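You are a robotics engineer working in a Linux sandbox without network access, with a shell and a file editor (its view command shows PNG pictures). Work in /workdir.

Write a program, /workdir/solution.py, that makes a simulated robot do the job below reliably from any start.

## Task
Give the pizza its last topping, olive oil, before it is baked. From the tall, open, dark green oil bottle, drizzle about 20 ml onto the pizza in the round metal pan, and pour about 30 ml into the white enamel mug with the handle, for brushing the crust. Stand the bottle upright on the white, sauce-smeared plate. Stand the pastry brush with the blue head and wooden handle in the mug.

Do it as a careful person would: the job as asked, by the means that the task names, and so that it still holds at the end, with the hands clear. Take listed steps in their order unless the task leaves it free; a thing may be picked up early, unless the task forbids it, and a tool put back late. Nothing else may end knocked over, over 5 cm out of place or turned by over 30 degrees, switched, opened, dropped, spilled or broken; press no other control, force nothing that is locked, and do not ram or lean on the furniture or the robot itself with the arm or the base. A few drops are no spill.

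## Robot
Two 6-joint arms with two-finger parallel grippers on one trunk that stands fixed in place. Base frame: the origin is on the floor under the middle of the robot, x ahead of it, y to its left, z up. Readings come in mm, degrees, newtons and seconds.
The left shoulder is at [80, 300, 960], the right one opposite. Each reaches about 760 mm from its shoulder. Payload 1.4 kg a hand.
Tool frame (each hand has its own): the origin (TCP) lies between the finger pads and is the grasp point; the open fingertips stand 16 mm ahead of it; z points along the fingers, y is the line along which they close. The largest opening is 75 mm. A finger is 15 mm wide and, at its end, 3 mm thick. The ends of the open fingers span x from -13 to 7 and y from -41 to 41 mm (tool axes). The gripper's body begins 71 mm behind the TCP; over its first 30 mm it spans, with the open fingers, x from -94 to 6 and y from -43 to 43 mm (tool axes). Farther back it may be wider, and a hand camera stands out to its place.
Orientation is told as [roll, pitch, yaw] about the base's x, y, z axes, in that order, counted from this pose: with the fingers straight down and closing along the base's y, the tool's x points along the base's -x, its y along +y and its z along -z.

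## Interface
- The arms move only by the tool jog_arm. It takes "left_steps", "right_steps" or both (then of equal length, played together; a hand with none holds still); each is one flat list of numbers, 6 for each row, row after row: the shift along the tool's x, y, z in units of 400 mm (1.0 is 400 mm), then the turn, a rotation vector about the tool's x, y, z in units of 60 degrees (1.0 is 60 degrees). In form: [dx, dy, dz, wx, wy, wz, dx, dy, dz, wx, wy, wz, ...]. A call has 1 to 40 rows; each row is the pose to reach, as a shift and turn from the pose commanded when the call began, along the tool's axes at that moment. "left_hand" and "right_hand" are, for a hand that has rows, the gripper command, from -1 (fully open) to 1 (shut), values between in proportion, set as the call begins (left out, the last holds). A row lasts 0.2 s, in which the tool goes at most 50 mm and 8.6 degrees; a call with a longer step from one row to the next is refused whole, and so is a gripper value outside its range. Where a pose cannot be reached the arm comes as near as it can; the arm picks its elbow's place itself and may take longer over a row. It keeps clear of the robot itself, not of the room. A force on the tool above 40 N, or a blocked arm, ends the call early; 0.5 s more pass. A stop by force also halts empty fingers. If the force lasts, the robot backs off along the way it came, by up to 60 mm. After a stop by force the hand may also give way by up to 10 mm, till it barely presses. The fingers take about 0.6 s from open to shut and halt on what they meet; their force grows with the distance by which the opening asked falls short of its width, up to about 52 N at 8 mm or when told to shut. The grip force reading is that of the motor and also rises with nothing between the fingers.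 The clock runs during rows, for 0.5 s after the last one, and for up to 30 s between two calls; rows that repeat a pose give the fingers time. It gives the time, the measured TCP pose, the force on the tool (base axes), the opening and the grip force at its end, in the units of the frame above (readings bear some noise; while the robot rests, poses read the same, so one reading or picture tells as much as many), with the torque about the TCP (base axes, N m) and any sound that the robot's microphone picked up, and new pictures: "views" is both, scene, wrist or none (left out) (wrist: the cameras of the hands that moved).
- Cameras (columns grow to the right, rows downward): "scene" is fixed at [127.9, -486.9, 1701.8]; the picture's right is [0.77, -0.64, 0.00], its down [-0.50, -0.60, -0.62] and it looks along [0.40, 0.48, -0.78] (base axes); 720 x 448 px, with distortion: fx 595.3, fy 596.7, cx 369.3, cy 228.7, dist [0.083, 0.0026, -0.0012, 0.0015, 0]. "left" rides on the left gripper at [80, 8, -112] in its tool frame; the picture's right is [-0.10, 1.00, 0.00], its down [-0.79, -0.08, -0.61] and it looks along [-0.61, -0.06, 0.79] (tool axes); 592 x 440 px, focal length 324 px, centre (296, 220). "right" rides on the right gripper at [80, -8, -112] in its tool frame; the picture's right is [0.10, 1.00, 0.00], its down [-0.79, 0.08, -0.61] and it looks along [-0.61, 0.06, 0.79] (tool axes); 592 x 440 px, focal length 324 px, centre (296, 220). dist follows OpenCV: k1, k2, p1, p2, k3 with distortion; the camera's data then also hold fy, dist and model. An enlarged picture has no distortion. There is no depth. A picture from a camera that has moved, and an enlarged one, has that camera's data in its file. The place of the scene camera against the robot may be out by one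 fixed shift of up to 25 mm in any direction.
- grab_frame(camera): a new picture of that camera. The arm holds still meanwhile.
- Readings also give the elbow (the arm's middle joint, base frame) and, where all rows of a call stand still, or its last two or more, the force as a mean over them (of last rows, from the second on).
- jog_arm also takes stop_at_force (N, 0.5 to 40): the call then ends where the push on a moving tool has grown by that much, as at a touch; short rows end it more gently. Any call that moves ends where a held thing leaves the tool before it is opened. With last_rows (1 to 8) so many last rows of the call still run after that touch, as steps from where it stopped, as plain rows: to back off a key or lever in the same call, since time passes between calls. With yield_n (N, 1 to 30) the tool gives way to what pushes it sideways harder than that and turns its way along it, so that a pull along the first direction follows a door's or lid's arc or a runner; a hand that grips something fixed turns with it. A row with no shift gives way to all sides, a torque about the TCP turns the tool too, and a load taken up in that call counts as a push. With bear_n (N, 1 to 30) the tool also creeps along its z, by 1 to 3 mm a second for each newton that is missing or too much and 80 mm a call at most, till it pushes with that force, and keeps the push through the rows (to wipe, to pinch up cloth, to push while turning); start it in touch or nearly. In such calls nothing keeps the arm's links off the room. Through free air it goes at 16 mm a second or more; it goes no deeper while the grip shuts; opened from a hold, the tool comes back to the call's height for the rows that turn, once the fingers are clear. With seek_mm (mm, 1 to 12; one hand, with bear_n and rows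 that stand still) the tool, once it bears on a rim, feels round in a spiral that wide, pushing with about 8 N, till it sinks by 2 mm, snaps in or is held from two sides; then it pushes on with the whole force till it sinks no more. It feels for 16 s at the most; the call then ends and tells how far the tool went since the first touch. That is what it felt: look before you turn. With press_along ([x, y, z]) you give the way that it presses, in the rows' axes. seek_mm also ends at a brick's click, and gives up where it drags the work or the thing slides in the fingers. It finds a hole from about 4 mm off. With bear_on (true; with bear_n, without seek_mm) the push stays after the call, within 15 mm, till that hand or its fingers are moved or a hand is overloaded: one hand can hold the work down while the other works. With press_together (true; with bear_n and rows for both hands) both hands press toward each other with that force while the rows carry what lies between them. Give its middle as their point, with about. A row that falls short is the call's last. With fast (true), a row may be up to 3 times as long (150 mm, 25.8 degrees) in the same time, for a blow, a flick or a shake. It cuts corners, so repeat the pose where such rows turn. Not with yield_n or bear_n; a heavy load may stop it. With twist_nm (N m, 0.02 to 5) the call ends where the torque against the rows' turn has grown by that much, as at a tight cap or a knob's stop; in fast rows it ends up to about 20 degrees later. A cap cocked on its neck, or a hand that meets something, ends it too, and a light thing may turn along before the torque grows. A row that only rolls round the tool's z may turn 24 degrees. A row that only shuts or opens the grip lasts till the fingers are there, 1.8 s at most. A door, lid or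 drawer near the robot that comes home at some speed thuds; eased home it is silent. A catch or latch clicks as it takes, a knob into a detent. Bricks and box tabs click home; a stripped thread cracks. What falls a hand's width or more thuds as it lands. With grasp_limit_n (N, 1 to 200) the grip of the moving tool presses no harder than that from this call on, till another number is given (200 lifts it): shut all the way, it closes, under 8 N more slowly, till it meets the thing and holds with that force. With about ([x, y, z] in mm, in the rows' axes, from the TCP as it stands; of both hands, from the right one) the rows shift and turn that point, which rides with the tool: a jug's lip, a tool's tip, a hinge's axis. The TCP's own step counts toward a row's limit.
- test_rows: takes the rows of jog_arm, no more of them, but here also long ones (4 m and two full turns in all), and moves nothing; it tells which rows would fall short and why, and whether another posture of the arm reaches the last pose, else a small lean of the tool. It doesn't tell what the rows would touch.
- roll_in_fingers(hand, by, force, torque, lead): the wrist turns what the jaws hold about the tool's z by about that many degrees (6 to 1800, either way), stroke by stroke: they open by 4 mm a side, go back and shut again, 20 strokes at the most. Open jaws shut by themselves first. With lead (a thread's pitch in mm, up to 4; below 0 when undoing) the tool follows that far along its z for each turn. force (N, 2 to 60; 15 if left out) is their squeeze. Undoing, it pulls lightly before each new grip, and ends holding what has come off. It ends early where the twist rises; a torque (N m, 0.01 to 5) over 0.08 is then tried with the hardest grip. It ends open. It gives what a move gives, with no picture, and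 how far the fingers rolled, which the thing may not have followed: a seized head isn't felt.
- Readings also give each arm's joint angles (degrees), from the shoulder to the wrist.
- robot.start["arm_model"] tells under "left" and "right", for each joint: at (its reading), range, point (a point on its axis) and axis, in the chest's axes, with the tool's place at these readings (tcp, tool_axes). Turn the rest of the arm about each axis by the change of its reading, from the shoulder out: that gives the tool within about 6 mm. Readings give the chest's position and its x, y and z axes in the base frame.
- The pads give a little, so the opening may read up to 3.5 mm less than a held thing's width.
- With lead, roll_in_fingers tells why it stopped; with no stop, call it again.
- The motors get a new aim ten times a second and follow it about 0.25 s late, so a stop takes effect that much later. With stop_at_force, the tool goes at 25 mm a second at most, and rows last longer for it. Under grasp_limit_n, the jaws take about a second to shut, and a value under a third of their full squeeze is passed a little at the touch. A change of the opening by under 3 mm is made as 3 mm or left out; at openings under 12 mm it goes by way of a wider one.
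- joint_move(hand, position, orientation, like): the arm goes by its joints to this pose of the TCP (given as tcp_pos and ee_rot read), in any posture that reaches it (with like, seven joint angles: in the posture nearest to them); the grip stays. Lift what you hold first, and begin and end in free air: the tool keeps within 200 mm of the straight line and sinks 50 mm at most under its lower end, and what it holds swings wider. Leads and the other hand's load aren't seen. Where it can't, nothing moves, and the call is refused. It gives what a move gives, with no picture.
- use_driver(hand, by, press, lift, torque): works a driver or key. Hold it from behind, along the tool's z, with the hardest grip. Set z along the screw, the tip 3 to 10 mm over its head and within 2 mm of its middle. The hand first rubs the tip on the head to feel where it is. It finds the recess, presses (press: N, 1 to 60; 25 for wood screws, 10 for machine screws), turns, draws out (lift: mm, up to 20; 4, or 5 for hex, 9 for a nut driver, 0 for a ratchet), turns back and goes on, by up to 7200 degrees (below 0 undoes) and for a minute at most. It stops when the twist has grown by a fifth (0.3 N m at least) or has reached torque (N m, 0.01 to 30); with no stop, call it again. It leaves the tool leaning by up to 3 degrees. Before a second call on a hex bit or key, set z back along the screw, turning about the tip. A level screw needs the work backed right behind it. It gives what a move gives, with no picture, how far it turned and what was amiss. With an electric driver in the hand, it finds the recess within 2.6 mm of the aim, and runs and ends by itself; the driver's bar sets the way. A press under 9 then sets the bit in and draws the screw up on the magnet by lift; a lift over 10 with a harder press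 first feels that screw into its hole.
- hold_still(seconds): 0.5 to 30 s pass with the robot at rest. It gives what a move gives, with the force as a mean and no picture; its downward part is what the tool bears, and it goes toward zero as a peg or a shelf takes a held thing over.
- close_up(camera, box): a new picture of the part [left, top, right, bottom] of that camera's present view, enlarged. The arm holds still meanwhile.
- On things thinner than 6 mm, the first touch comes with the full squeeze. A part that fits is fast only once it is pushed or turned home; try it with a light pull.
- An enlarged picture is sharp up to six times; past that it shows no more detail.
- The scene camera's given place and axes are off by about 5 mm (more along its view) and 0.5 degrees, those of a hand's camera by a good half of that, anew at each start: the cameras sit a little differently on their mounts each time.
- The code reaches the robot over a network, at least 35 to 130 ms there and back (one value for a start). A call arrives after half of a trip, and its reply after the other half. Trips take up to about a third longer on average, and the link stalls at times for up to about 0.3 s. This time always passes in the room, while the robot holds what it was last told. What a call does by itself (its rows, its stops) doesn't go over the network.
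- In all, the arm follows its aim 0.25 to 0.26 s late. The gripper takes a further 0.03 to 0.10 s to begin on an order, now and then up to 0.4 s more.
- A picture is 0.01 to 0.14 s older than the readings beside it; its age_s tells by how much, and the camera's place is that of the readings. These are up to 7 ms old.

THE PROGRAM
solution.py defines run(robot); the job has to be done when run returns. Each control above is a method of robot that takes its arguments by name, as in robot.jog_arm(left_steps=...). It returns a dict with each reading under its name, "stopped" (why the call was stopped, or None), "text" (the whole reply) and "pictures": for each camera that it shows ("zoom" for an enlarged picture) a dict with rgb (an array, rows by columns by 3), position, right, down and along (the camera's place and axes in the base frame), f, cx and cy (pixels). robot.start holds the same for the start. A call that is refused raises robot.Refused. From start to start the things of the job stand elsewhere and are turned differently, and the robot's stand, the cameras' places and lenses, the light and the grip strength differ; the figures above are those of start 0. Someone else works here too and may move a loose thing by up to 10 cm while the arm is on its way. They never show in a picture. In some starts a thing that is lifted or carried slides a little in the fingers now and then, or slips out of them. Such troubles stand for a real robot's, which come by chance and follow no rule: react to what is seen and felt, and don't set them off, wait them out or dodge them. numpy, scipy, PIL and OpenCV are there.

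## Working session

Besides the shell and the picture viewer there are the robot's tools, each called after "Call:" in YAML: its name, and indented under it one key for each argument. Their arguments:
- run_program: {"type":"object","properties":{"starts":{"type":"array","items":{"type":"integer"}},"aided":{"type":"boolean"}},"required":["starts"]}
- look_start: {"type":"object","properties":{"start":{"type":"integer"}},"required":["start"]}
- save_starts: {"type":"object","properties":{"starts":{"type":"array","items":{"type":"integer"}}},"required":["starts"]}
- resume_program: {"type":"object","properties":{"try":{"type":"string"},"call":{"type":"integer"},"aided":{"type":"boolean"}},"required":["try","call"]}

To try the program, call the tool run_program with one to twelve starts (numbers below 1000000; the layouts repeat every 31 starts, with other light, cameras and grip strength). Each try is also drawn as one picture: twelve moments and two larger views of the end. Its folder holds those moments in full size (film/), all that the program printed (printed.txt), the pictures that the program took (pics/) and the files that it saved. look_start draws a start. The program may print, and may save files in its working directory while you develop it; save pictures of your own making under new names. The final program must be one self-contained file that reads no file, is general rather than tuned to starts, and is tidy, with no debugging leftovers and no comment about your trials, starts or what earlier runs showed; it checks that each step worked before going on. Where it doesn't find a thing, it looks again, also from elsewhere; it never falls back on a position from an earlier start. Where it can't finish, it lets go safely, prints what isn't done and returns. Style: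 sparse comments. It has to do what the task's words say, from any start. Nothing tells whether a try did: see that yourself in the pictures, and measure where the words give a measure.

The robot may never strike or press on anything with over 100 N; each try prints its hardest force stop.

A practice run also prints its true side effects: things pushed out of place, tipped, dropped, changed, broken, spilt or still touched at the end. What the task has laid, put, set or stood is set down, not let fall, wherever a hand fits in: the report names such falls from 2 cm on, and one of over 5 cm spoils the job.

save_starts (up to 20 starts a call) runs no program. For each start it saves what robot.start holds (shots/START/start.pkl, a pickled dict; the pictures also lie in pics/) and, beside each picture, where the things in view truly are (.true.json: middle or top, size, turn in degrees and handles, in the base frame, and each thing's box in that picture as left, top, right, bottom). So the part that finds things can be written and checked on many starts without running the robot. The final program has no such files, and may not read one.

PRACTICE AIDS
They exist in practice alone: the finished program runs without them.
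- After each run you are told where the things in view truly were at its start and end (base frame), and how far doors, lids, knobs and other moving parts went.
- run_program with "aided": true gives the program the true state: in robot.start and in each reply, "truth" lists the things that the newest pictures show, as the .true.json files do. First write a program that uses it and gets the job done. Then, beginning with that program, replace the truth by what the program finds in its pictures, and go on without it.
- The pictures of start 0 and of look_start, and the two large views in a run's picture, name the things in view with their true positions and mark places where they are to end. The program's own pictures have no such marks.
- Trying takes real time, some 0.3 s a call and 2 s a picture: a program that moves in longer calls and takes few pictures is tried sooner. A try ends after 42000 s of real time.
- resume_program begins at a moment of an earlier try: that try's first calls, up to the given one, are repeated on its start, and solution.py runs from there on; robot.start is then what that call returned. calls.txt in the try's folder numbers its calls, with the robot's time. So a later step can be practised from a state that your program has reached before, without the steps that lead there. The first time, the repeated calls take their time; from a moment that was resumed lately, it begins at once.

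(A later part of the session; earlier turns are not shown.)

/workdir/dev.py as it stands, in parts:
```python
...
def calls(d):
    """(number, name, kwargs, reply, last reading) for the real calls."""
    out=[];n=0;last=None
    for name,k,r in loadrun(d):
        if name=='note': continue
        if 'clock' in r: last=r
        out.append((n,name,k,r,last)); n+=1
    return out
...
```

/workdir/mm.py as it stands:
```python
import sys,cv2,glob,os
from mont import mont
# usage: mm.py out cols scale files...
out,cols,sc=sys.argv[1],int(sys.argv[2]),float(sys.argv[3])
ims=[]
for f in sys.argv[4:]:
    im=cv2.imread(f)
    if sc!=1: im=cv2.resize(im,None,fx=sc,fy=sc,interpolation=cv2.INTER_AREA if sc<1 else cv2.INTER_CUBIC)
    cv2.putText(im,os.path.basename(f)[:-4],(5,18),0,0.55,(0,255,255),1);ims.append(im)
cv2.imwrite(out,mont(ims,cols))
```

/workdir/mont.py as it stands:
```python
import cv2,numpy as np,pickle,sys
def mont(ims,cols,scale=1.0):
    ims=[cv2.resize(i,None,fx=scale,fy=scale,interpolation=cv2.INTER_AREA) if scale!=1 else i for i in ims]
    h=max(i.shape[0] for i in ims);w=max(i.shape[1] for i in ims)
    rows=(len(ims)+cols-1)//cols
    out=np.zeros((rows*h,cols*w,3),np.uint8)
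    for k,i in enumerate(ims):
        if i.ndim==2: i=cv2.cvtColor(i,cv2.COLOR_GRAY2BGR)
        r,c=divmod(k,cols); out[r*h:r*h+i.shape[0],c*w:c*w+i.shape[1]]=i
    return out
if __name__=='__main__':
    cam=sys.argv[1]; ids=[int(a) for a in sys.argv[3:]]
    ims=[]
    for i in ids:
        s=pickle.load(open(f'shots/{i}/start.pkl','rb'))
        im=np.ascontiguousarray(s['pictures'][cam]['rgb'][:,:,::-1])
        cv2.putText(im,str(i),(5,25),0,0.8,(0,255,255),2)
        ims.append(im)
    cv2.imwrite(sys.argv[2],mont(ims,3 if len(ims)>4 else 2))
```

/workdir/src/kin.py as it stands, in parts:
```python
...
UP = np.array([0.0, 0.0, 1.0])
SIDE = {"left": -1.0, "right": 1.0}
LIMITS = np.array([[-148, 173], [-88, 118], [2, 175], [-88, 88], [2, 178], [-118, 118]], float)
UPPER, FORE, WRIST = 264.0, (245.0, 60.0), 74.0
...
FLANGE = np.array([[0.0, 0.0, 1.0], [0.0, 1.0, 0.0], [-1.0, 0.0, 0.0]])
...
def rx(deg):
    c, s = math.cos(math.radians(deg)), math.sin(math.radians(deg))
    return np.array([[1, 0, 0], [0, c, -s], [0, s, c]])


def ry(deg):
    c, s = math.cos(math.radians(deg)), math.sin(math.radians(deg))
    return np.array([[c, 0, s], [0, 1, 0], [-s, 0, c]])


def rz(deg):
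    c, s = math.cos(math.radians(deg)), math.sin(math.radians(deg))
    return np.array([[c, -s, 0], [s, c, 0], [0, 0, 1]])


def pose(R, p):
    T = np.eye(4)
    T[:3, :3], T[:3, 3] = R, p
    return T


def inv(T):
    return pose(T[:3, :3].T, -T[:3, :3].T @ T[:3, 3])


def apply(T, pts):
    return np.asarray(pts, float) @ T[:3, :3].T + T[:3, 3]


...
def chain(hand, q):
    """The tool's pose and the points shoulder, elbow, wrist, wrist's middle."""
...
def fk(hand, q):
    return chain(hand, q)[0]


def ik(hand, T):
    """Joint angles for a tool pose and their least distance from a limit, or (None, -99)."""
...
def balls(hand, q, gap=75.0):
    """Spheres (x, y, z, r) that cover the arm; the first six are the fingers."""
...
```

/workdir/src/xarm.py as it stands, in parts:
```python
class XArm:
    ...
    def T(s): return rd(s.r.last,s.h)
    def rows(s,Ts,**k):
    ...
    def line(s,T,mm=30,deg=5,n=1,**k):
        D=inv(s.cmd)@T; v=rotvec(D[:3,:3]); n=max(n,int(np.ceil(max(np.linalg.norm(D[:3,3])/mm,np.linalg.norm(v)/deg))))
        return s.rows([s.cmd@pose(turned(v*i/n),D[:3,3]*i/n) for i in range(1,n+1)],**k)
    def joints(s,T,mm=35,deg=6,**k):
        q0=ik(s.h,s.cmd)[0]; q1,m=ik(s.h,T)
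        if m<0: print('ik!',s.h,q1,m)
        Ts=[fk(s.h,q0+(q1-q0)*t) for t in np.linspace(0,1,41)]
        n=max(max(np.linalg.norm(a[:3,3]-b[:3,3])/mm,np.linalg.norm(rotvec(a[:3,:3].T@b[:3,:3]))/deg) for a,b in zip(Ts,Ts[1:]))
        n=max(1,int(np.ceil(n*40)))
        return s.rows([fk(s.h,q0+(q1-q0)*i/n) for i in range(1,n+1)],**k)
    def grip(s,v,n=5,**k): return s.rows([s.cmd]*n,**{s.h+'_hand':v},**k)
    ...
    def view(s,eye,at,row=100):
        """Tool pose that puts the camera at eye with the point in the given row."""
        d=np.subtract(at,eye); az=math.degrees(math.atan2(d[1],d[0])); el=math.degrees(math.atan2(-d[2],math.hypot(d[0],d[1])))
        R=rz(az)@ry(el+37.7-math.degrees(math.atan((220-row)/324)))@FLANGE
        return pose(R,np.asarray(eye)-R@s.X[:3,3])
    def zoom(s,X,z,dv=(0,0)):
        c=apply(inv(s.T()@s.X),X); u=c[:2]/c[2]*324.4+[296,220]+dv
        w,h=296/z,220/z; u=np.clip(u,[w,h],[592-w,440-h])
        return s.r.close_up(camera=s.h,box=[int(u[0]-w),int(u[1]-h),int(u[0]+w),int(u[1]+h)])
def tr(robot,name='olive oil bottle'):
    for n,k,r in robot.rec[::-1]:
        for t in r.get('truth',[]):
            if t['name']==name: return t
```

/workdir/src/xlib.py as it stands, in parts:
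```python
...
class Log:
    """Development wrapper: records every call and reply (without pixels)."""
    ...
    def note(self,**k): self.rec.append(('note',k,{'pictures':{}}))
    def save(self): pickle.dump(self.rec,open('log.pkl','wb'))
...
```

Call:
run_program:
  starts: [0]
  aided: true

```text
start 0: the program ran to its end; ended at 19 s after 12 calls; force stops 0; side effects: olive oil is still touched; picture: runs/006_start0/film.png
truly, at the start (base frame, mm): olive oil bottle middle [521.0, -288.0, 884.0], turned -53.0 degrees; pizza pan middle [691.0, 57.0, 763.0], turned 90.0 degrees; enamel mug middle [405.0, -54.0, 780.0], turned -98.0 degrees; side plate middle [682.0, -250.0, 750.0], turned -179.0 degrees; pastry brush middle [547.0, 371.0, 746.0], turned -113.0 degrees; mug top [407.0, -39.0, 744.0], turned -98.0 degrees; large glass bowl middle [440.0, 580.0, 779.0], turned 90.0 degrees; garlic slice middle [546.0, 111.0, 755.0], turned 90.0 degrees; green pepper strip middle [596.0, 165.0, 761.0], turned 90.0 degrees; red pepper strip middle [587.0, 139.0, 756.0], turned 90.0 degrees; red pepper strip middle [557.0, 92.0, 756.0], turned 90.0 degrees; green pepper strip middle [580.0, 86.0, 759.0], turned 90.0 degrees; green pepper strip middle [553.0, 46.0, 757.0], turned 90.0 degrees
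truly, at the end (base frame, mm): olive oil bottle middle [506.0, -289.0, 894.0], turned -55.0 degrees; pizza pan middle [691.0, 57.0, 763.0], turned 90.0 degrees; enamel mug middle [405.0, -54.0, 780.0], turned -98.0 degrees; side plate middle [682.0, -250.0, 750.0], turned -179.0 degrees; pastry brush middle [547.0, 371.0, 746.0], turned -113.0 degrees; onion sliver middle [634.0, -82.0, 758.0], turned 91.0 degrees; green pepper strip middle [566.0, 2.0, 757.0], turned 90.0 degrees; onion sliver middle [603.0, -56.0, 758.0], turned 89.0 degrees; red pepper strip middle [633.0, -70.0, 756.0], turned 90.0 degrees; green pepper strip middle [553.0, 46.0, 757.0], turned 90.0 degrees; onion sliver middle [576.0, 18.0, 755.0], turned 90.0 degrees; red pepper strip middle [604.0, -36.0, 756.0], turned 90.0 degrees; green pepper strip middle [601.0, 16.0, 757.0], turned 90.0 degrees; green pepper strip middle [616.0, 4.0, 762.0], turned 73.0 degrees; red pepper strip middle [589.0, 43.0, 757.0], turned 90.0 degrees; green pepper strip middle [623.0, -4.0, 759.0], turned 90.0 degrees
-110 dp [ 1.8 -3.4  3. ] dr [-0.5 -0.2 -0.3] F [-1.6, -1.1, 2.4] gap 75.0
-70 dp [-1.5  0.   0.4] dr [-0.   0.1  0.2] F [-3.7, 0.4, 3.0] gap 75.0
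-40 dp [-1.7 -1.7 -0.9] dr [-0.1  0.2  0.1] F [-3.9, 0.3, 3.6] gap 75.0
dp [-0.6 -2.2  2.7] dr [-0.2 -0.6  0.1] F [-3.3, 0.5, 1.7] gap 75.0 {'name': 'olive oil bottle', 'centre': [521.0, -288.0, 884.0], 'size': [62.0, 62.0, 288.0], 'yaw': -53.0, 'tilt': 0, 'foot_top_z': [740.0, 1028.0]}
dp [-2.1 -0.1  2.3] dr [0.7 0.1 0.4] F [-2.8, 0.0, 2.7] gap 61.7 {'name': 'olive oil bottle', 'centre': [520.0, -287.0, 884.0], 'size': [62.0, 62.0, 288.0], 'yaw': -53.0, 'tilt': 1, 'foot_top_z': [740.0, 1029.0]}
dp [-19.5   0.5 -45.1] dr [ 1.5  9.6 -1.5] F [2.4, -0.8, -9.6] gap 61.5 {'name': 'olive oil bottle', 'centre': [506.0, -289.0, 894.0], 'size': [62.0, 62.0, 288.0], 'yaw': -55.0, 'tilt': 7, 'foot_top_z': [745.0, 1042.0]}
clock: 18.9
left_tcp_pos: [472.7, -44.4, 994.2]
left_ee_rot: [-0.3, -59.3, -80.0]
left_ft_force: [-1.9, 0.4, -0.3]
left_mean force: [-1.21, 0.97, 0.16]
left_ft_torque: [0.08, 0.04, 0.04]
left_finger_gap: 75.0
left_gripper_force: 0.0
left_joint angles: [29.9, 28.9, 0.0, 80.2, 24.0, 48.5, -31.6]
left_elbow: [188.1, 226.0, 1191.0]
right_tcp_pos: [501.4, -287.5, 866.9]
right_ee_rot: [20.4, -70.0, 15.7]
right_ft_force: [3.3, -0.5, -9.5]
right_mean force: [2.42, -1.09, -9.4]
right_ft_torque: [0.0, -0.05, 0.05]
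right_finger_gap: 61.5
right_gripper_force: 51.2
right_joint angles: [-13.4, 24.0, 0.0, 134.0, -39.9, 42.8, -14.2]
right_elbow: [183.9, -330.0, 1200.9]
chest position: [-0.1, -0.1, 959.9]
chest axes: [[1.0, 0.0, -0.0001], [0.0, 1.0, 0.0001], [0.0001, -0.0001, 1.0]]
[[-0.1660456592410363, -0.6018150231520483, 0.7811834080135788, 521.0], [-0.12512437902307133, 0.7986355100472929, 0.5886639209817357, -288.0], [-0.9781476007338057, 1.1154874257899405e-17, -0.2079116908177594, 912.0000000000001], [0.0, 0.0, 0.0, 1.0]] [[-0.08110813994816954, 0.9872278733122788, 0.13712255755149627, 473.35249461706724], [0.5026045393509516, 0.1593145509842565, -0.8497102746633717, -46.48292410966533], [-0.8607032860736421, -1.146724463266587e-16, -0.5091069173975483, 993.176202562822], [0.0, 0.0, 0.0, 1.0]]
```

```bash
cd /workdir; P=runs/006_start0/pics; ls $P/*.png | tr '\n' ' '; python3 mm.py v/a.png 4 0.9 $(ls $P/*.png | sed -n '5,6p;8,11p;13,14p'); python3 -c "
from dev import *
from kin import *
c=calls('runs/006_start0')
for n,name,k,r,l in c[-6:]:
    if 'clock' in r: print(n,name,r['right_joint angles'],r['right_ft_force'],r['right_ft_torque'])
print(ik('right',pose(rz(37)@ry(12)@FLANGE,[521,-288,912])))
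"
```

```text
runs/006_start0/pics/000_left.png runs/006_start0/pics/000_right.png runs/006_start0/pics/000_scene.png runs/006_start0/pics/002_left.png runs/006_start0/pics/003_zoom.png runs/006_start0/pics/006_right.png runs/006_start0/pics/007_right.png runs/006_start0/pics/008_right.png runs/006_start0/pics/009_right.png runs/006_start0/pics/010_right.png runs/006_start0/pics/012_right.png runs/006_start0/pics/012_scene.png runs/006_start0/pics/013_zoom.png 7 jog_arm [-19.2, 30.5, 0.0, 139.8, -59.1, 35.5, -17.5] [-3.9, 0.3, 3.6] [0.03, 0.04, 0.07]
8 jog_arm [-13.8, 33.3, 0.0, 134.1, -59.2, 40.7, -14.5] [-3.3, 0.5, 1.7] [-0.04, -0.06, 0.06]
9 jog_arm [-13.7, 33.4, 0.0, 134.1, -59.3, 40.1, -13.5] [-2.8, 0.0, 2.7] [0.04, 0.06, 0.02]
10 jog_arm [-13.5, 24.0, 0.0, 134.0, -39.9, 42.8, -14.2] [2.4, -0.8, -9.6] [0.0, -0.06, 0.05]
12 hold_still [-13.4, 24.0, 0.0, 134.0, -39.9, 42.8, -14.2] [3.3, -0.5, -9.5] [0.0, -0.05, 0.05]
(array([-13.4,  21.2, 132.6, -45.3,  41.1, -14.1]), np.float64(39.12483907910217))
```

View /workdir/v/a.png

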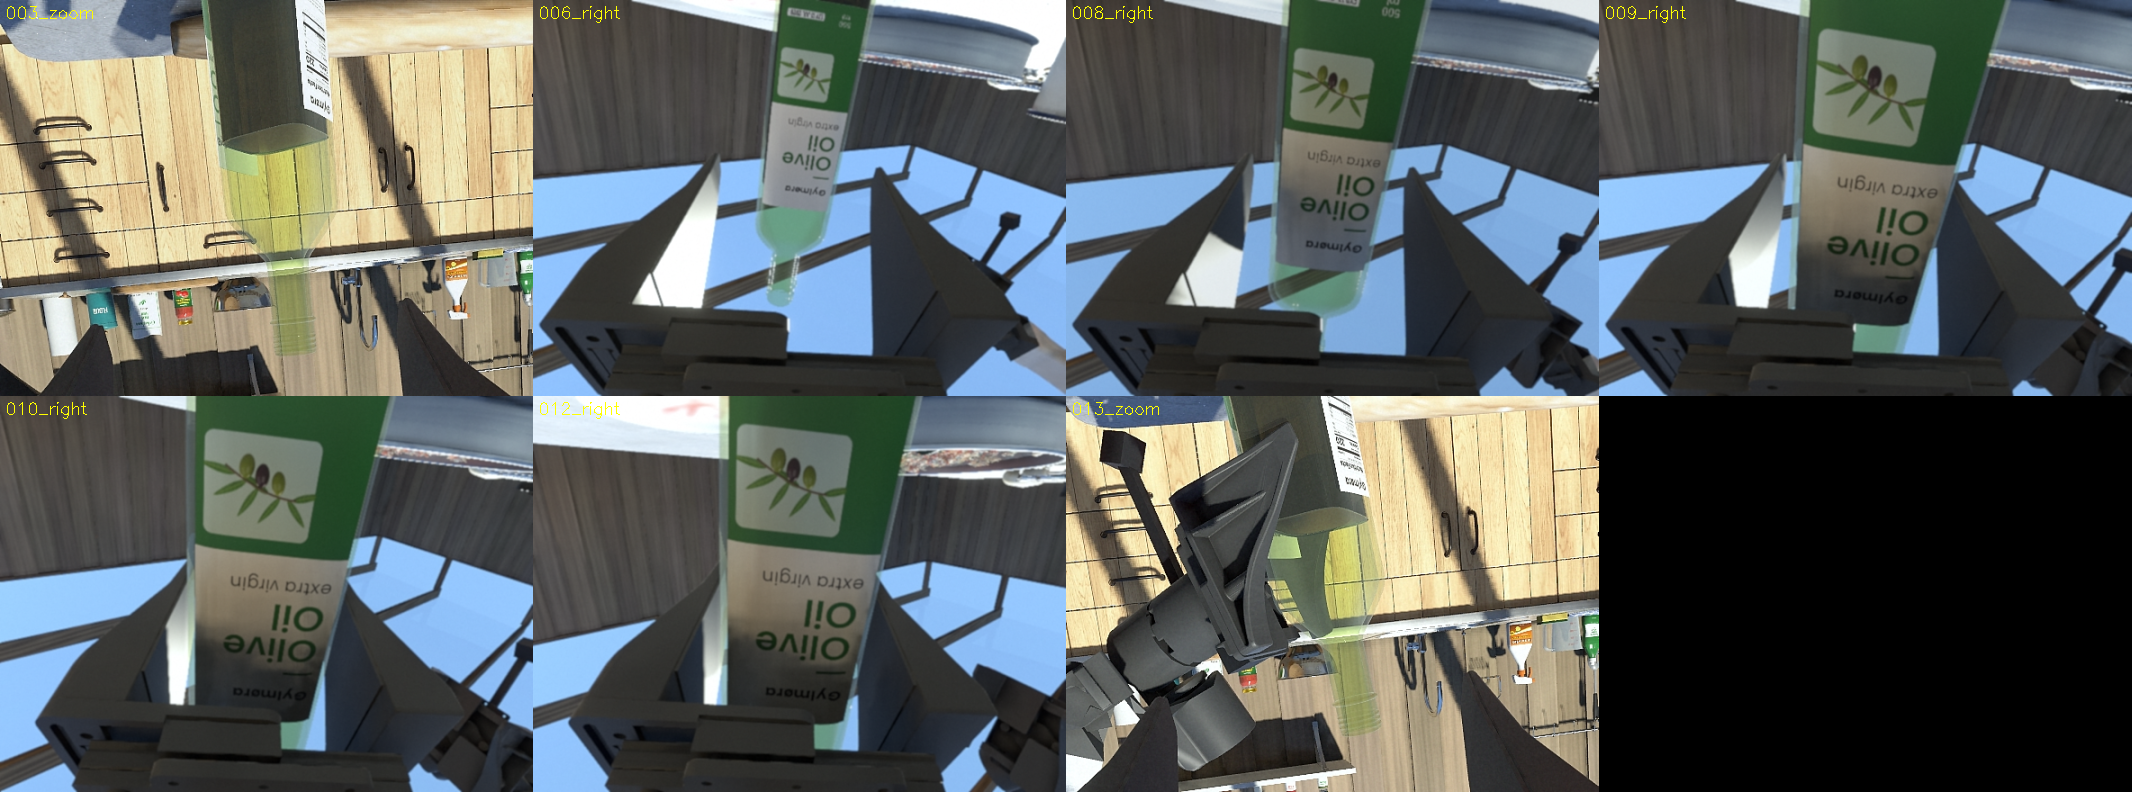

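```bash
cd /workdir; cat >> src/kin.py <<'E'


def levers(hand, q, point):
    """How far the point (base frame) rises for a turn of each joint, in m per radian."""
    s = SIDE[hand]
    T, (shoulder, elbow, wrist, middle) = chain(hand, q)
    across = rz(s * q[0])[:, 1]
    up = np.cross(middle - wrist, across) / WRIST
    axes = np.array([s * UP, across, across, across, -s * up, s * T[:3, 2]])
    on = np.array([shoulder, shoulder, elbow, wrist, middle, middle])
    return np.cross(axes, point - on)[:, 2] / 1000.0
E
cat > src/x3.py <<'E'
def run(robot):
    robot=Log(robot)
    try: go(robot)
    finally: robot.save()
def go(robot):
    L,R=XArm(robot,'left'),XArm(robot,'right')
    b=tr(robot); c=np.array([*b['centre'][:2],740.])
    B=pose(rz(37),c); G=pose(ry(12)@FLANGE,[0,0,112])
    L.joints(L.view([500,260,930],[640,20,850]))
    R.joints(pose(np.eye(3),[0,0,120])@B@pose(np.eye(3),[-110,0,0])@G)
    for d in (-110,-70,-40):
        R.line(B@pose(np.eye(3),[d,0,0])@G)
    R.line(B@G,mm=10); R.grip(1)
    K=np.array([80,80,80,14,14,14.])
    def cmd(Bp,w=8.3):
        q,m=ik('right',Bp@G)
        if m<0: print('ik',q,m)
        return fk('right',q+np.degrees(w*levers('right',q,apply(Bp,[0,0,105]))/K))
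    def state(tag,Bp):
        M=R.T()@inv(G); t=tr(robot)
        print(tag,'t',robot.last['clock'],'dq',R.q()-ik('right',Bp@G)[0],'tilt %.2f'%math.degrees(math.acos(M[2,2])),'lip',apply(M,[0,0,288]),'true',t['centre'],t['tilt'],'mid',apply(M,[0,0,144]))
    Bu=pose(np.eye(3),[0,0,60])@B
    R.line(cmd(Bu),mm=10); state('up',Bu)
    def pour(th,lip=(640,20,850)):
        Rb=rz(35)@ry(th); return pose(Rb,np.array(lip)+[0,0,max(0,80-th)*3.2]-Rb@[0,0,288]*1-rz(35)[:,0]*max(0,80-th)*2.0)
    R.line(cmd(pour(0)),mm=15); state('0',pour(0))
    R.rows([cmd(pour(t)) for t in range(3,70,3)],views='wrist'); state('69',pour(69))
    robot.grab_frame(camera='left')
    for th in (74,78,80,82,83,84,85,86,87,88,88,88,88,88):
        R.line(cmd(pour(th)),deg=1); state(th,pour(th)); L.zoom([610,0,840],2.2)
    R.rows([cmd(pour(t)) for t in range(85,60,-3)]); L.zoom([610,0,840],2.2)
    R.rows([cmd(pour(t)) for t in range(60,-1,-3)]); state('0',pour(0)); robot.grab_frame(camera='left')
    L.joints(L.view([480,150,1050],[640,20,760])); L.zoom([650,30,760],2)
E
cat src/kin.py src/xlib.py src/xarm.py src/x3.py > solution.py; python3 -c "
import sys;sys.path.insert(0,'src')
from kin import *
G=pose(ry(12)@FLANGE,[0,0,112])
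def pour(th,lip=(640,20,850)):
        Rb=rz(35)@ry(th); return pose(Rb,np.array(lip)+[0,0,max(0,80-th)*3.2]-Rb@[0,0,288]*1-rz(35)[:,0]*max(0,80-th)*2.0)
for th in (0,15,30,45,60,75,88): print(th,pour(th)[:3,3].round(),ik('right',pour(th)@G))
"
```

```text
0 [509. -72. 818.] (array([ 23.44784909,  19.66012603, 131.37776789, -48.79719063,
        78.70365274,  -2.43344732]), np.float64(39.20280936780988))
15 [472. -97. 780.] (array([ 23.7575564 ,  20.12086918, 126.34453431, -29.0137966 ,
        79.99631611,  -5.15652318]), np.float64(48.65546569411241))
30 [ 440. -120.  761.] (array([ 24.38767104,  23.65219992, 116.67783438,  -7.83808268,
        82.13383046,  -7.14608173]), np.float64(58.32216562314049))
45 [ 416. -137.  758.] (array([ 25.24949259,  31.08666143, 101.80050305,  14.49251067,
        84.70756575,  -8.20086471]), np.float64(73.19949694811798))
60 [ 403. -146.  770.] (array([26.21881242, 43.42410118, 79.67432574, 39.09916854, 87.29607074,
       -8.35762875]), np.float64(48.90083146052373))
75 [ 404. -145.  791.] (array([27.18335868, 66.78917585, 37.27220089, 72.9664479 , 89.59217299,
       -7.80606105]), np.float64(15.033552098164037))
88 [ 404. -145.  840.] (None, -99.0)
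```

```bash
cd /workdir; python3 - <<'E'
s=open('src/x3.py').read()
a=s.index("    def pour("); b=s.index("    R.line(cmd(pour(0))")
s=s[:a]+"""    def pour(th,lip=(630,20,865)):
        Rb=rz(100)@ry(th)@rz(-75); t=min(th,80); t0=rz(100)@ry(t)@[0,0,176]; t1=rz(100)@ry(80)@[0,0,176]
        tcp=np.array(lip)-t1+[0,0,(80-t)*1.2]
        return pose(Rb,tcp+t0-Rb@[0,0,288]) if th>=80 else pose(Rb,tcp-Rb@[0,0,112])
"""+s[b:]
s=s.replace("L.view([500,260,930],[640,20,850])","L.view([450,200,930],[630,10,850])").replace("[610,0,840]","[635,-10,840]").replace("(74,78,80,82,83,84,85,86,87,88,88,88,88,88)","(74,78,80,82,83,84,85,86,87,88,89,90,90,90,90,90)")
open('src/x3.py','w').write(s)
E
cat src/kin.py src/xlib.py src/xarm.py src/x3.py > solution.py; python3 -c "
import sys;sys.path.insert(0,'src')
from kin import *
np.set_printoptions(precision=1,suppress=True,linewidth=170)
G=pose(ry(12)@FLANGE,[0,0,112])
def pour(th,lip=(630,20,865)):
        Rb=rz(100)@ry(th)@rz(-75); t=min(th,80); t0=rz(100)@ry(t)@[0,0,176]; t1=rz(100)@ry(80)@[0,0,176]
        tcp=np.array(lip)-t1+[0,0,(80-t)*1.2]
        return pose(Rb,tcp+t0-Rb@[0,0,288]) if th>=80 else pose(Rb,tcp-Rb@[0,0,112])
for th in (0,15,30,45,60,75,80,90):
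  q=ik('right',pour(th)@G);b=balls('right',q[0],62);print(th,pour(th)[:3,3].round(),q,(b[:,2]-b[:,3]).min())
"
```

```text
0 [ 660. -151.  818.] (array([ 10.4,  39.2,  98.4, -35.2,  75.7,  -3.1]), np.float64(52.75350660580718)) 847.266629965644
15 [ 665. -179.  804.] (array([ 13. ,  40.3,  98.2, -32.9,  81.9, -17.3]), np.float64(55.09999852387242)) 842.3434186442314
30 [ 670. -206.  797.] (array([ 15.8,  42.5,  98. , -32.6,  88.9, -30.9]), np.float64(55.44824426332504)) 840.5614714652396
45 [ 674. -229.  797.] (array([ 18.5,  45.8,  97.5, -34.1,  96.2, -44.1]), np.float64(53.88640648008239)) 840.815554930517
60 [ 677. -246.  802.] (array([ 20.9,  50.3,  96.5, -37.4, 103.4, -57.5]), np.float64(50.55579776609657)) 820.5746846593734
75 [ 679. -257.  811.] (array([ 22.9,  56.1,  94.8, -42.4, 110.1, -71.3]), np.float64(45.61393964077222)) 793.1835659573335
80 [ 679. -259.  815.] (array([ 23.5,  58.3,  94. , -44.4, 112.1, -76. ]), np.float64(41.95882043145457)) 783.952359402338
90 [ 680. -264.  865.] (array([ 24.1,  55.8,  94.4, -43.9, 115.6, -86. ]), np.float64(32.010857086996126)) 808.6342484788397
```

```bash
cd /workdir; sed -i 's/lip=(630,20,865)/lip=(630,20,895)/; s/\[635,-10,840\]/[635,-10,860]/g' src/x3.py; cat src/kin.py src/xlib.py src/xarm.py src/x3.py > solution.py
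```

```text
(no output)
```

Call:
run_program:
  starts: [0]
  aided: true

```text
start 0: the program crashed; ended at 51 s after 47 calls; force stops 0; side effects: olive oil is still touched; picture: runs/007_start0/film.png
truly, at the start (base frame, mm): olive oil bottle middle [521.0, -288.0, 884.0], turned -53.0 degrees; pizza pan middle [691.0, 57.0, 763.0], turned 90.0 degrees; enamel mug middle [405.0, -54.0, 780.0], turned -98.0 degrees; side plate middle [682.0, -250.0, 750.0], turned -179.0 degrees; pastry brush middle [547.0, 371.0, 746.0], turned -113.0 degrees; mug top [407.0, -39.0, 744.0], turned -98.0 degrees; large glass bowl middle [440.0, 580.0, 779.0], turned 90.0 degrees; garlic slice middle [546.0, 111.0, 755.0], turned 90.0 degrees; green pepper strip middle [596.0, 165.0, 761.0], turned 90.0 degrees; red pepper strip middle [587.0, 139.0, 756.0], turned 90.0 degrees; red pepper strip middle [557.0, 92.0, 756.0], turned 90.0 degrees; green pepper strip middle [580.0, 86.0, 759.0], turned 90.0 degrees; green pepper strip middle [553.0, 46.0, 757.0], turned 90.0 degrees
truly, at the end (base frame, mm): olive oil bottle middle [661.0, -146.0, 991.0], turned -64.0 degrees; pizza pan middle [691.0, 57.0, 763.0], turned 90.0 degrees; enamel mug middle [405.0, -54.0, 780.0], turned -98.0 degrees; side plate middle [682.0, -250.0, 750.0], turned -179.0 degrees; pastry brush middle [547.0, 371.0, 746.0], turned -113.0 degrees; red pepper strip middle [557.0, 92.0, 756.0], turned 90.0 degrees; green pepper strip middle [580.0, 86.0, 759.0], turned 90.0 degrees; green pepper strip middle [553.0, 46.0, 757.0], turned 90.0 degrees; green pepper strip middle [611.0, 75.0, 760.0], turned 89.0 degrees; red pepper strip middle [587.0, 139.0, 756.0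], turned 90.0 degrees; green pepper strip middle [596.0, 165.0, 761.0], turned 90.0 degrees; green pepper strip middle [626.0, 125.0, 758.0], turned 90.0 degrees; green pepper strip middle [617.0, 3.0, 761.0], turned 73.0 degrees; green pepper strip middle [648.0, 31.0, 764.0], turned 90.0 degrees; green pepper strip middle [659.0, 82.0, 761.0], turned 90.0 degrees; green pepper strip middle [624.0, -4.0, 759.0], turned 89.0 degrees
83 t 32.4 dq [-0.2 -0.7  0.1  1.2 -0.9  0.8] tilt 82.13 lip [629.2  18.7 898.4] true [652.0, -123.0, 877.0] 84 mid [ 654.6 -121.6  878.7]
84 t 33.4 dq [-0.2 -0.5  0.1  1.1 -0.6  0.7] tilt 83.34 lip [629.1  18.7 896.1] true [652.0, -124.0, 877.0] 85 mid [ 654.1 -122.1  879.4]
85 t 34.4 dq [-0.3 -0.3  0.1  1.2 -1.   0.9] tilt 84.13 lip [629.   18.5 894.5] true [652.0, -124.0, 878.0] 85 mid [ 654.4 -122.5  879.8]
86 t 35.4 dq [-0.3 -0.1  0.1  1.  -0.7  0.6] tilt 85.52 lip [629.3  17.8 892. ] true [652.0, -124.0, 879.0] 87 mid [ 654.6 -123.5  880.7]
87 t 36.4 dq [-0.3  0.2  0.1  1.  -0.9  0.4] tilt 86.71 lip [628.6  18.5 889.5] true [652.0, -125.0, 879.0] 88 mid [ 654.6 -122.9  881.2]
88 t 37.4 dq [-0.3  0.4 -0.1  1.  -0.6  0.7] tilt 87.54 lip [629.4  18.6 889.1] true [652.0, -125.0, 881.0] 89 mid [ 654.7 -123.   882.9]
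89 t 38.4 dq [-0.1  0.6 -0.   0.9 -0.3  0.4] tilt 88.83 lip [628.9  18.8 886.6] true [652.0, -124.0, 882.0] 90 mid [ 653.9 -123.   883.7]
90 t 39.4 dq [-0.2  0.4 -0.   0.9 -0.7  0.6] tilt 89.58 lip [629.2  19.2 888.7] true [652.0, -124.0, 886.0] 91 mid [ 654.8 -122.5  887.6]
90 t 40.3 dq [-0.2  0.4 -0.   0.9 -0.7  0.6] tilt 89.58 lip [629.3  19.3 888.8] true [652.0, -124.0, 886.0] 91 mid [ 654.9 -122.4  887.7]
90 t 41.3 dq [-0.2  0.4 -0.1  0.9 -0.7  0.6] tilt 89.60 lip [629.3  19.4 888.9] true [652.0, -124.0, 886.0] 91 mid [ 654.9 -122.3  887.9]
90 t 42.3 dq [-0.2  0.4 -0.1  0.9 -0.7  0.6] tilt 89.60 lip [629.4  19.4 889.1] true [652.0, -124.0, 886.0] 91 mid [ 655.  -122.3  888.1]
90 t 43.3 dq [-0.2  0.4 -0.1  0.9 -0.7  0.6] tilt 89.60 lip [629.4  19.3 889.3] true [653.0, -124.0, 886.0] 91 mid [ 655.  -122.4  888.3]
0 t 50.9 dq [ 0.1  0.1 -1.   0.5 -0.1 -0.3] tilt 0.54 lip [ 660.9 -148.8 1141.3] true [661.0, -146.0, 991.0] 2 mid [ 662.2 -149.2  997.3]
ik! left None -99.0
Traceback (most recent call last):
  File "solution.py", line 210, in run
    try: go(robot)
         ~~^^^^^^^
  File "solution.py", line 242, in go
    L.joints(L.view([480,150,1050],[640,20,760])); L.zoom([650,30,760],2)
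    ~~~~~~~~^^^^^^^^^^^^^^^^^^^^^^^^^^^^^^^^^^^^^
  File "solution.py", line 188, in joints
    Ts=[fk(s.h,q0+(q1-q0)*t) for t in np.linspace(0,1,41)]
                   ~~^~~
TypeError: unsupported operand type(s) for -: 'NoneType' and 'float'
```

```bash
cd /workdir; head -7 runs/007_start0/printed.txt | cut -c1-160; P=runs/007_start0/pics; ls $P/*zoom.png | wc -l; python3 mm.py v/a.png 4 0.85 $(ls $P/*zoom.png | sed -n '2p;4,12p;16,17p')
```

```text
up t 16.7 dq [-0.1  0.7  0.5 -0.1  0.4  0.1] tilt 1.16 lip [ 522.2 -290.  1080. ] true [519.0, -289.0, 932.0] 1 mid [ 519.3 -289.4  936. ]
0 t 20.4 dq [-0.1 -1.4  0.2  0.9 -0.1 -0.4] tilt 0.53 lip [ 656.4 -151.3 1146.2] true [656.0, -151.0, 997.0] 2 mid [ 657.5 -152.  1002.2]
69 t 25.6 dq [-0.2 -1.5  0.3  1.9 -0.5  0.9] tilt 68.21 lip [630.4   9.6 948.5] true [651.0, -124.0, 893.0] 70 mid [ 653.1 -122.2  895.1]
74 t 27.5 dq [-0.2 -1.7  0.4  1.8 -0.7  0.7] tilt 73.19 lip [629.7  14.2 930.3] true [652.0, -123.0, 886.0] 75 mid [ 653.8 -121.5  888.7]
78 t 29.1 dq [-0.2 -1.4  0.3  1.5 -0.5  0.9] tilt 76.99 lip [629.6  17.7 913.3] true [652.0, -122.0, 879.0] 78 mid [ 654.1 -120.5  880.9]
80 t 30.2 dq [-0.2 -1.5  0.2  1.7 -0.5  0.9] tilt 79.03 lip [629.9  19.1 904.6] true [652.0, -122.0, 875.0] 80 mid [ 654.4 -120.2  877.2]
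82 t 31.4 dq [-0.2 -1.   0.2  1.4 -0.5  0.9] tilt 81.13 lip [629.7  18.7 900.5] true [652.0, -123.0, 876.0] 83 mid [ 654.4 -121.4  878.3]
17
```

View /workdir/v/a.png

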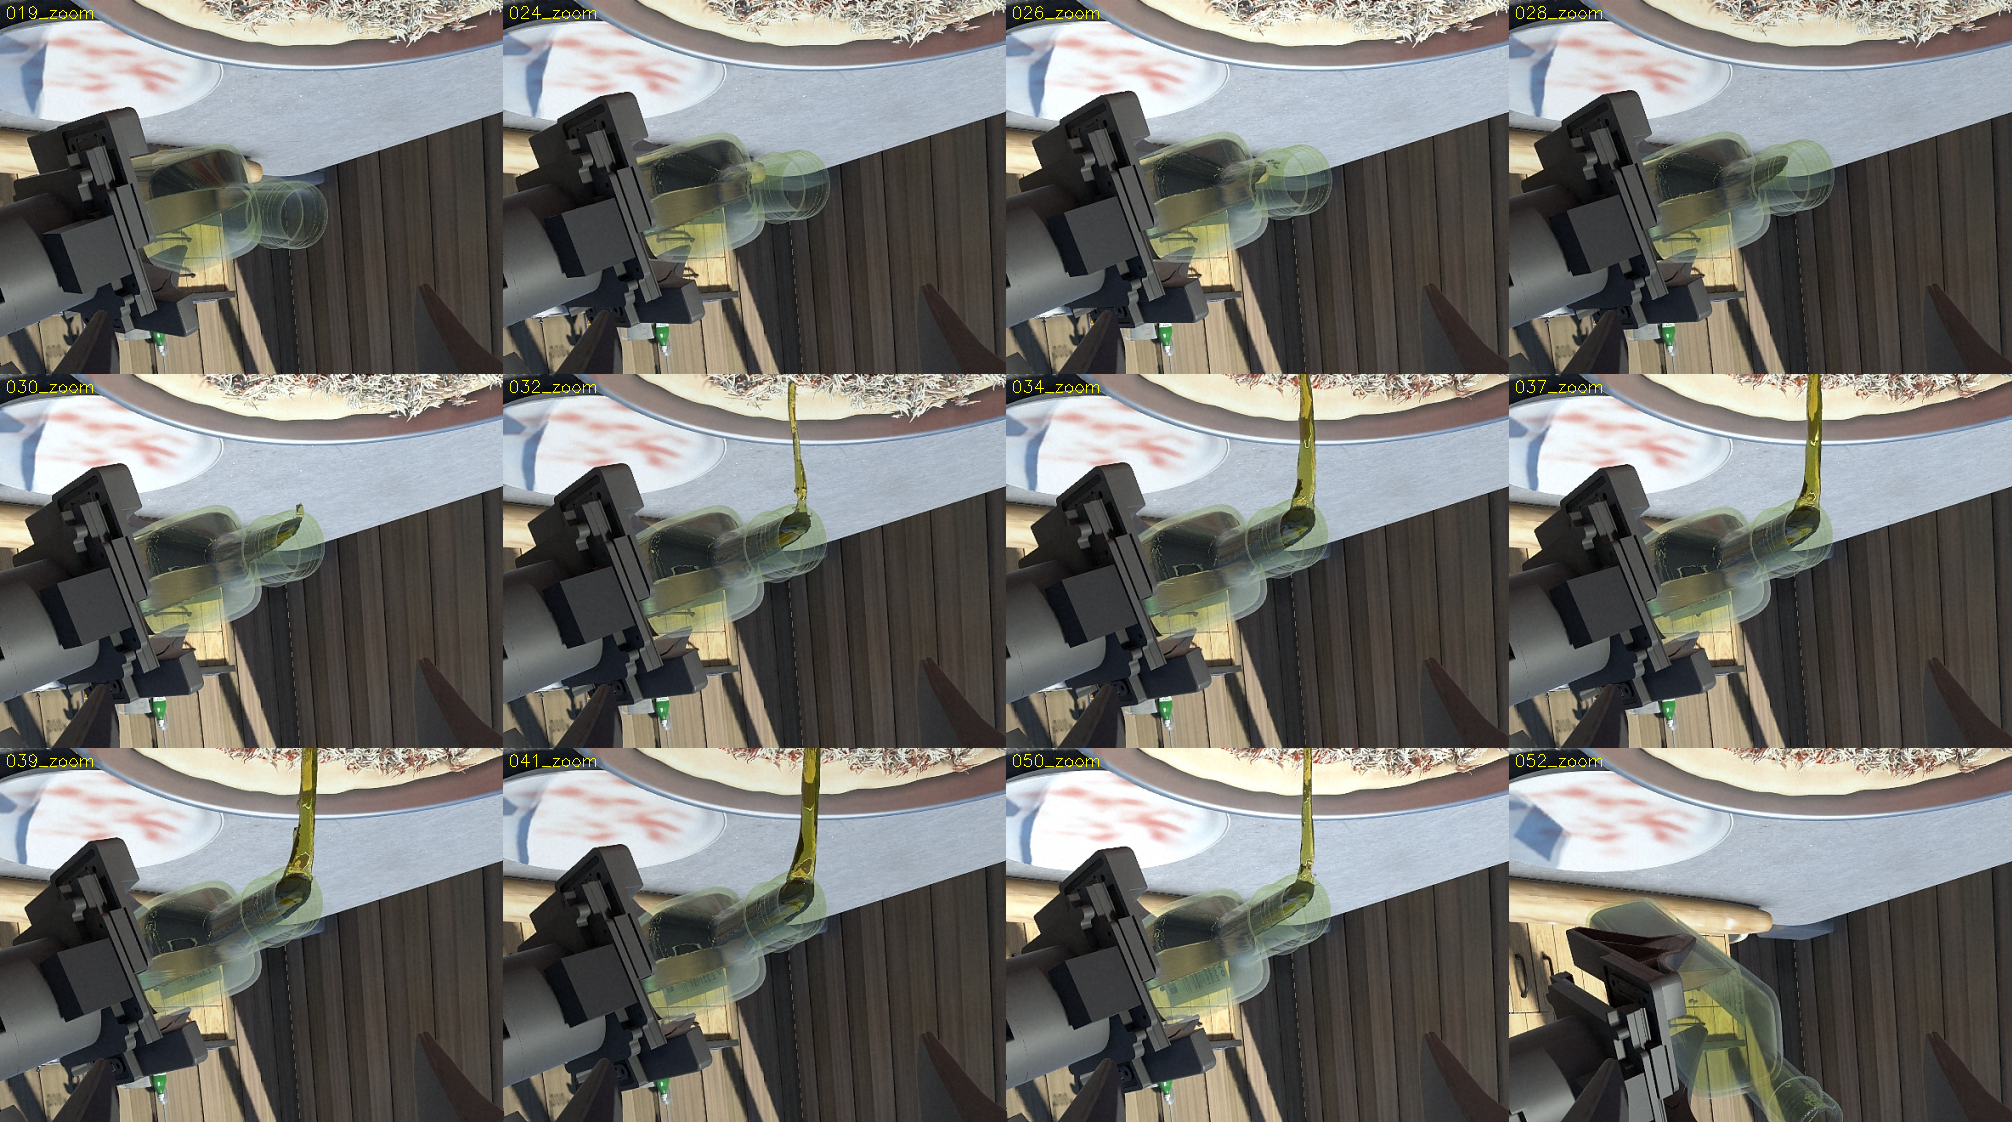

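```bash
cd /workdir; P=runs/007_start0/pics; ls $P/*left.png $P/*right.png; python3 - <<'E'
from dev import *
im=cv2.imread('runs/007_start0/film.png'); print(im.shape)
fs=sorted(glob.glob('runs/007_start0/pics/*left.png'))[1:]+sorted(glob.glob('runs/007_start0/pics/*right.png'))[1:]
a=mont([cv2.imread(f) for f in fs],3)
b=im[-int(im.shape[0]*0.5):]; b=cv2.resize(b,(a.shape[1],int(b.shape[0]*a.shape[1]/b.shape[1])))
cv2.imwrite('v/a.png',np.vstack([a,b]))
E
```

```text
runs/007_start0/pics/000_left.png
runs/007_start0/pics/000_right.png
runs/007_start0/pics/013_right.png
runs/007_start0/pics/015_left.png
runs/007_start0/pics/055_left.png
(1000, 1280, 3)
```

View /workdir/v/a.png

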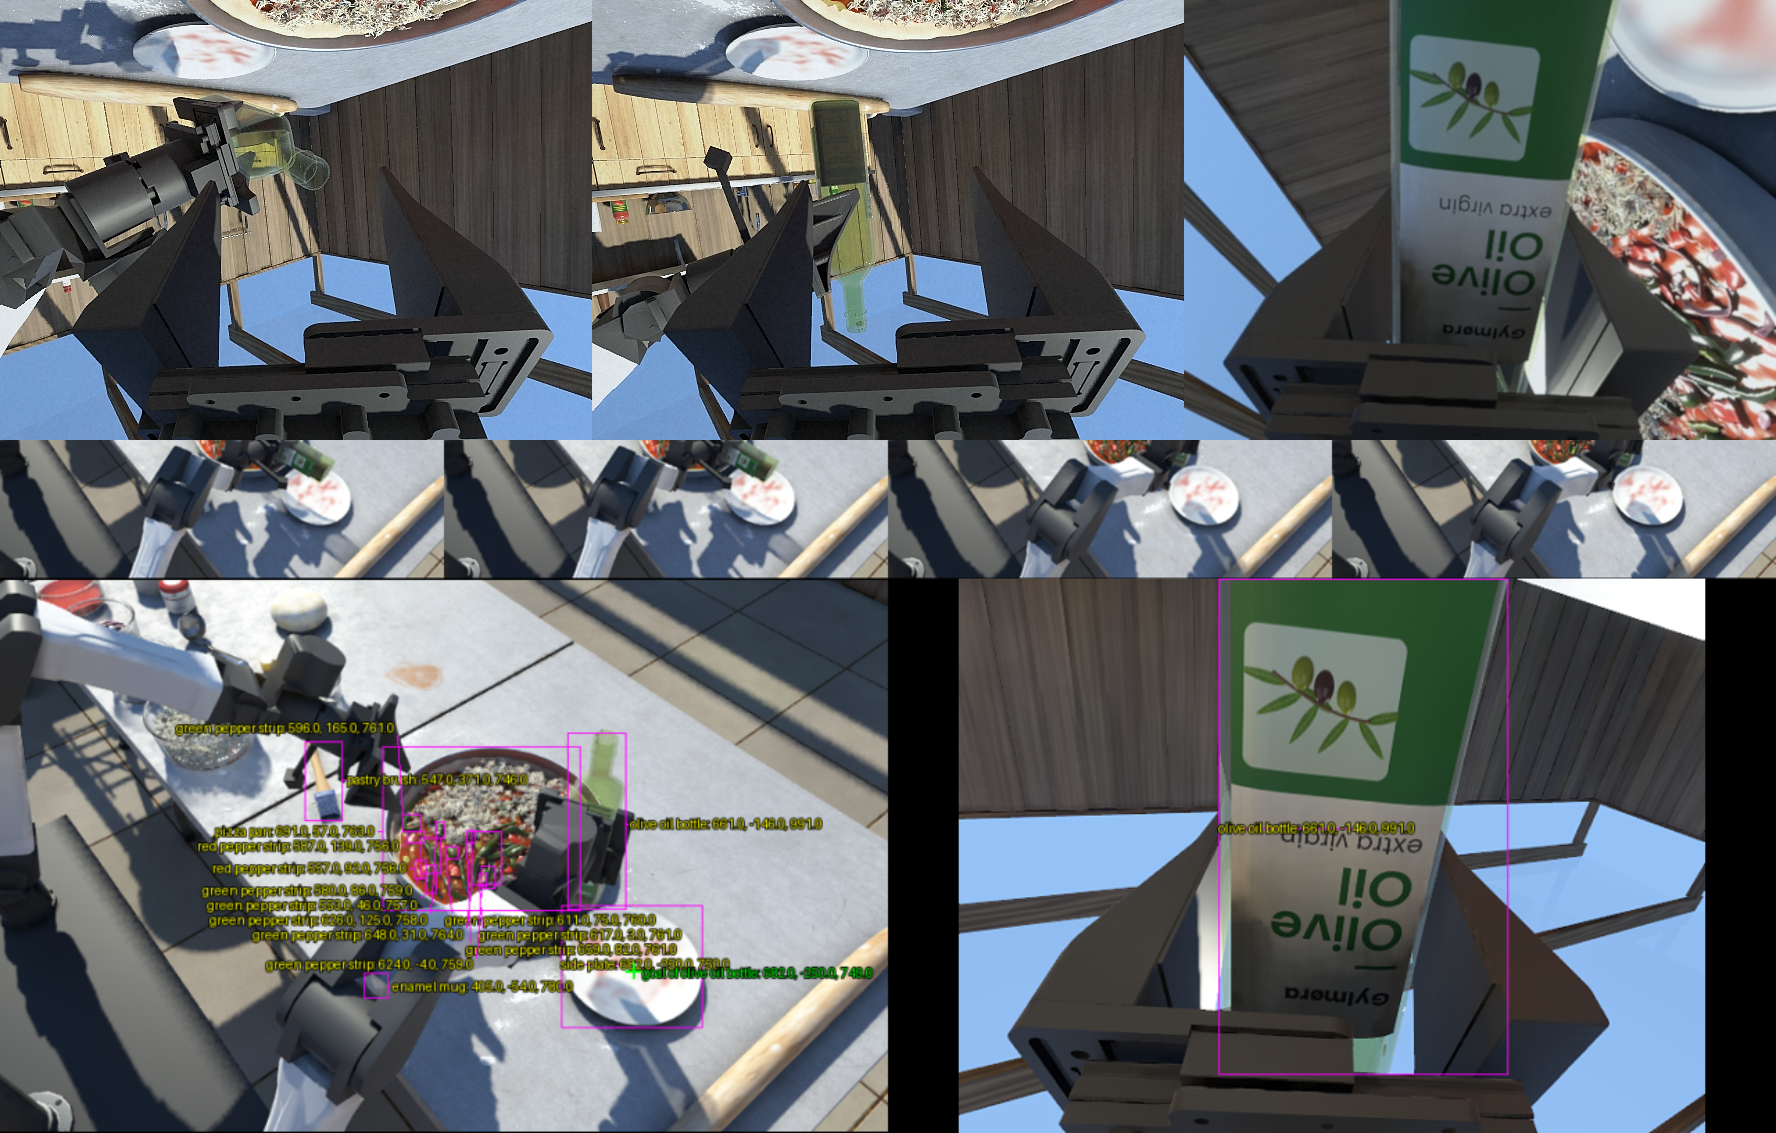

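```bash
cd /workdir; cat > src/xplan.py <<'E'
def clear(hand,q,cyl,floor,other,gap=75):
    b=balls(hand,q,gap); r=b[:,3]
    d=(b[:,2]-r).min()-floor
    if len(cyl):
        rad=np.hypot(b[:,None,0]-cyl[:,0],b[:,None,1]-cyl[:,1])-cyl[:,2]
        d=min(d,(np.hypot(np.maximum(rad,0),np.maximum(b[:,None,2]-cyl[:,3],0))-r[:,None]).min())
    box=np.maximum(abs(b[:-3,:3]-[30,0,600])-[135,445,285],0)
    d=min(d,(np.linalg.norm(box,axis=1)-r[:-3]).min())
    d=min(d,(np.linalg.norm(b[:,None,:3]-other[:,:3],axis=2)-r[:,None]-other[:,3]).min()-10)
    d=min(d,(np.hypot(b[:,0]+50,b[:,1])-r).min()-40)
    d=min(d,(np.linalg.norm(b[:17,None,:3]-b[-3:,:3],axis=2)-r[:17,None]-r[-3:]).min()+10)
    return d
def route(hand,q0,q1,ok,rng):
    def edge(a,b):
        n=int(abs(a-b).max()/3)+1
        return all(ok(a+(b-a)*i/n) for i in range(1,n+1))
    if edge(q0,q1): return [q1]
    for it in range(600):
        v=np.clip(q0+(q1-q0)*rng.uniform(0,1)+rng.normal(0,1,6)*(8+it*.05),LIMITS[:,0]+3,LIMITS[:,1]-3)
        if ok(v) and edge(q0,v) and edge(v,q1): return [v,q1]
E
cat > src/x2.py <<'E'
def run(robot):
    robot=Log(robot)
    try: go(robot)
    finally: robot.save()
def go(robot):
    th={t['name']:t for t in robot.start['truth']}
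    g=lambda n:th[n]['centre'][:2]
    cyl=np.array([[*g('olive oil bottle'),45,1035],[*g('enamel mug'),65,822],[*g('pizza pan'),185,788]])
    pan=np.array(th['pizza pan']['centre'])
    rng=np.random.default_rng(int(cyl.sum()))
    A={h:XArm(robot,h) for h in SIDE}
    for h,a in A.items():
        a.line(pose(ry(-25)@a.cmd[:3,:3],[*a.cmd[:2,3],1100]))
        a.joints(fk(h,[-35,0,80,60,90,0]))
    robot.close_up(camera='scene',box=[0,0,720,448])
    for h,a in A.items():
        s=SIDE[h]; other=balls(*[(k,b.q()) for k,b in A.items() if k!=h][0])
        ok=lambda q:clear(h,q,cyl,815,other)>22
        n=0
        for it in range(400000):
            low=n%3==2
            p=np.array([rng.uniform(330,760),-s*rng.uniform(-100,520),rng.uniform(850,1000) if n%3 else rng.uniform(1000,1200)])
            T=pose(rz(rng.uniform(-100,100))@ry(rng.uniform(15,50) if low else rng.uniform(50,110))@rx(rng.uniform(-60,60))@FLANGE,p)
            q,m=ik(h,T)
            if m<6 or abs(q[4]-90)>65: continue
            C=inv(T@a.X); c=apply(C,pan); uv=c[:2]/c[2]*324+[296,220]
            if not(c[2]>200 and 40<uv[0]<550 and (-40 if low else 20)<uv[1]<170) or not ok(q): continue
            w=route(h,ik(h,a.cmd)[0],q,ok,rng)
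            if not w: continue
            for v in w: a.joints(fk(h,v),mm=45,deg=8)
            robot.note(h=h,cmd=q,q=a.q()); robot.grab_frame(camera=h); n+=1
            if n>=21: break
        for v in route(h,ik(h,a.cmd)[0],np.array([-35,0,80,60,90,0.]),ok,rng): a.joints(fk(h,v))
E
cat src/kin.py src/xlib.py src/xarm.py src/xplan.py src/x2.py > solution.py
```

```text
(no output)
```

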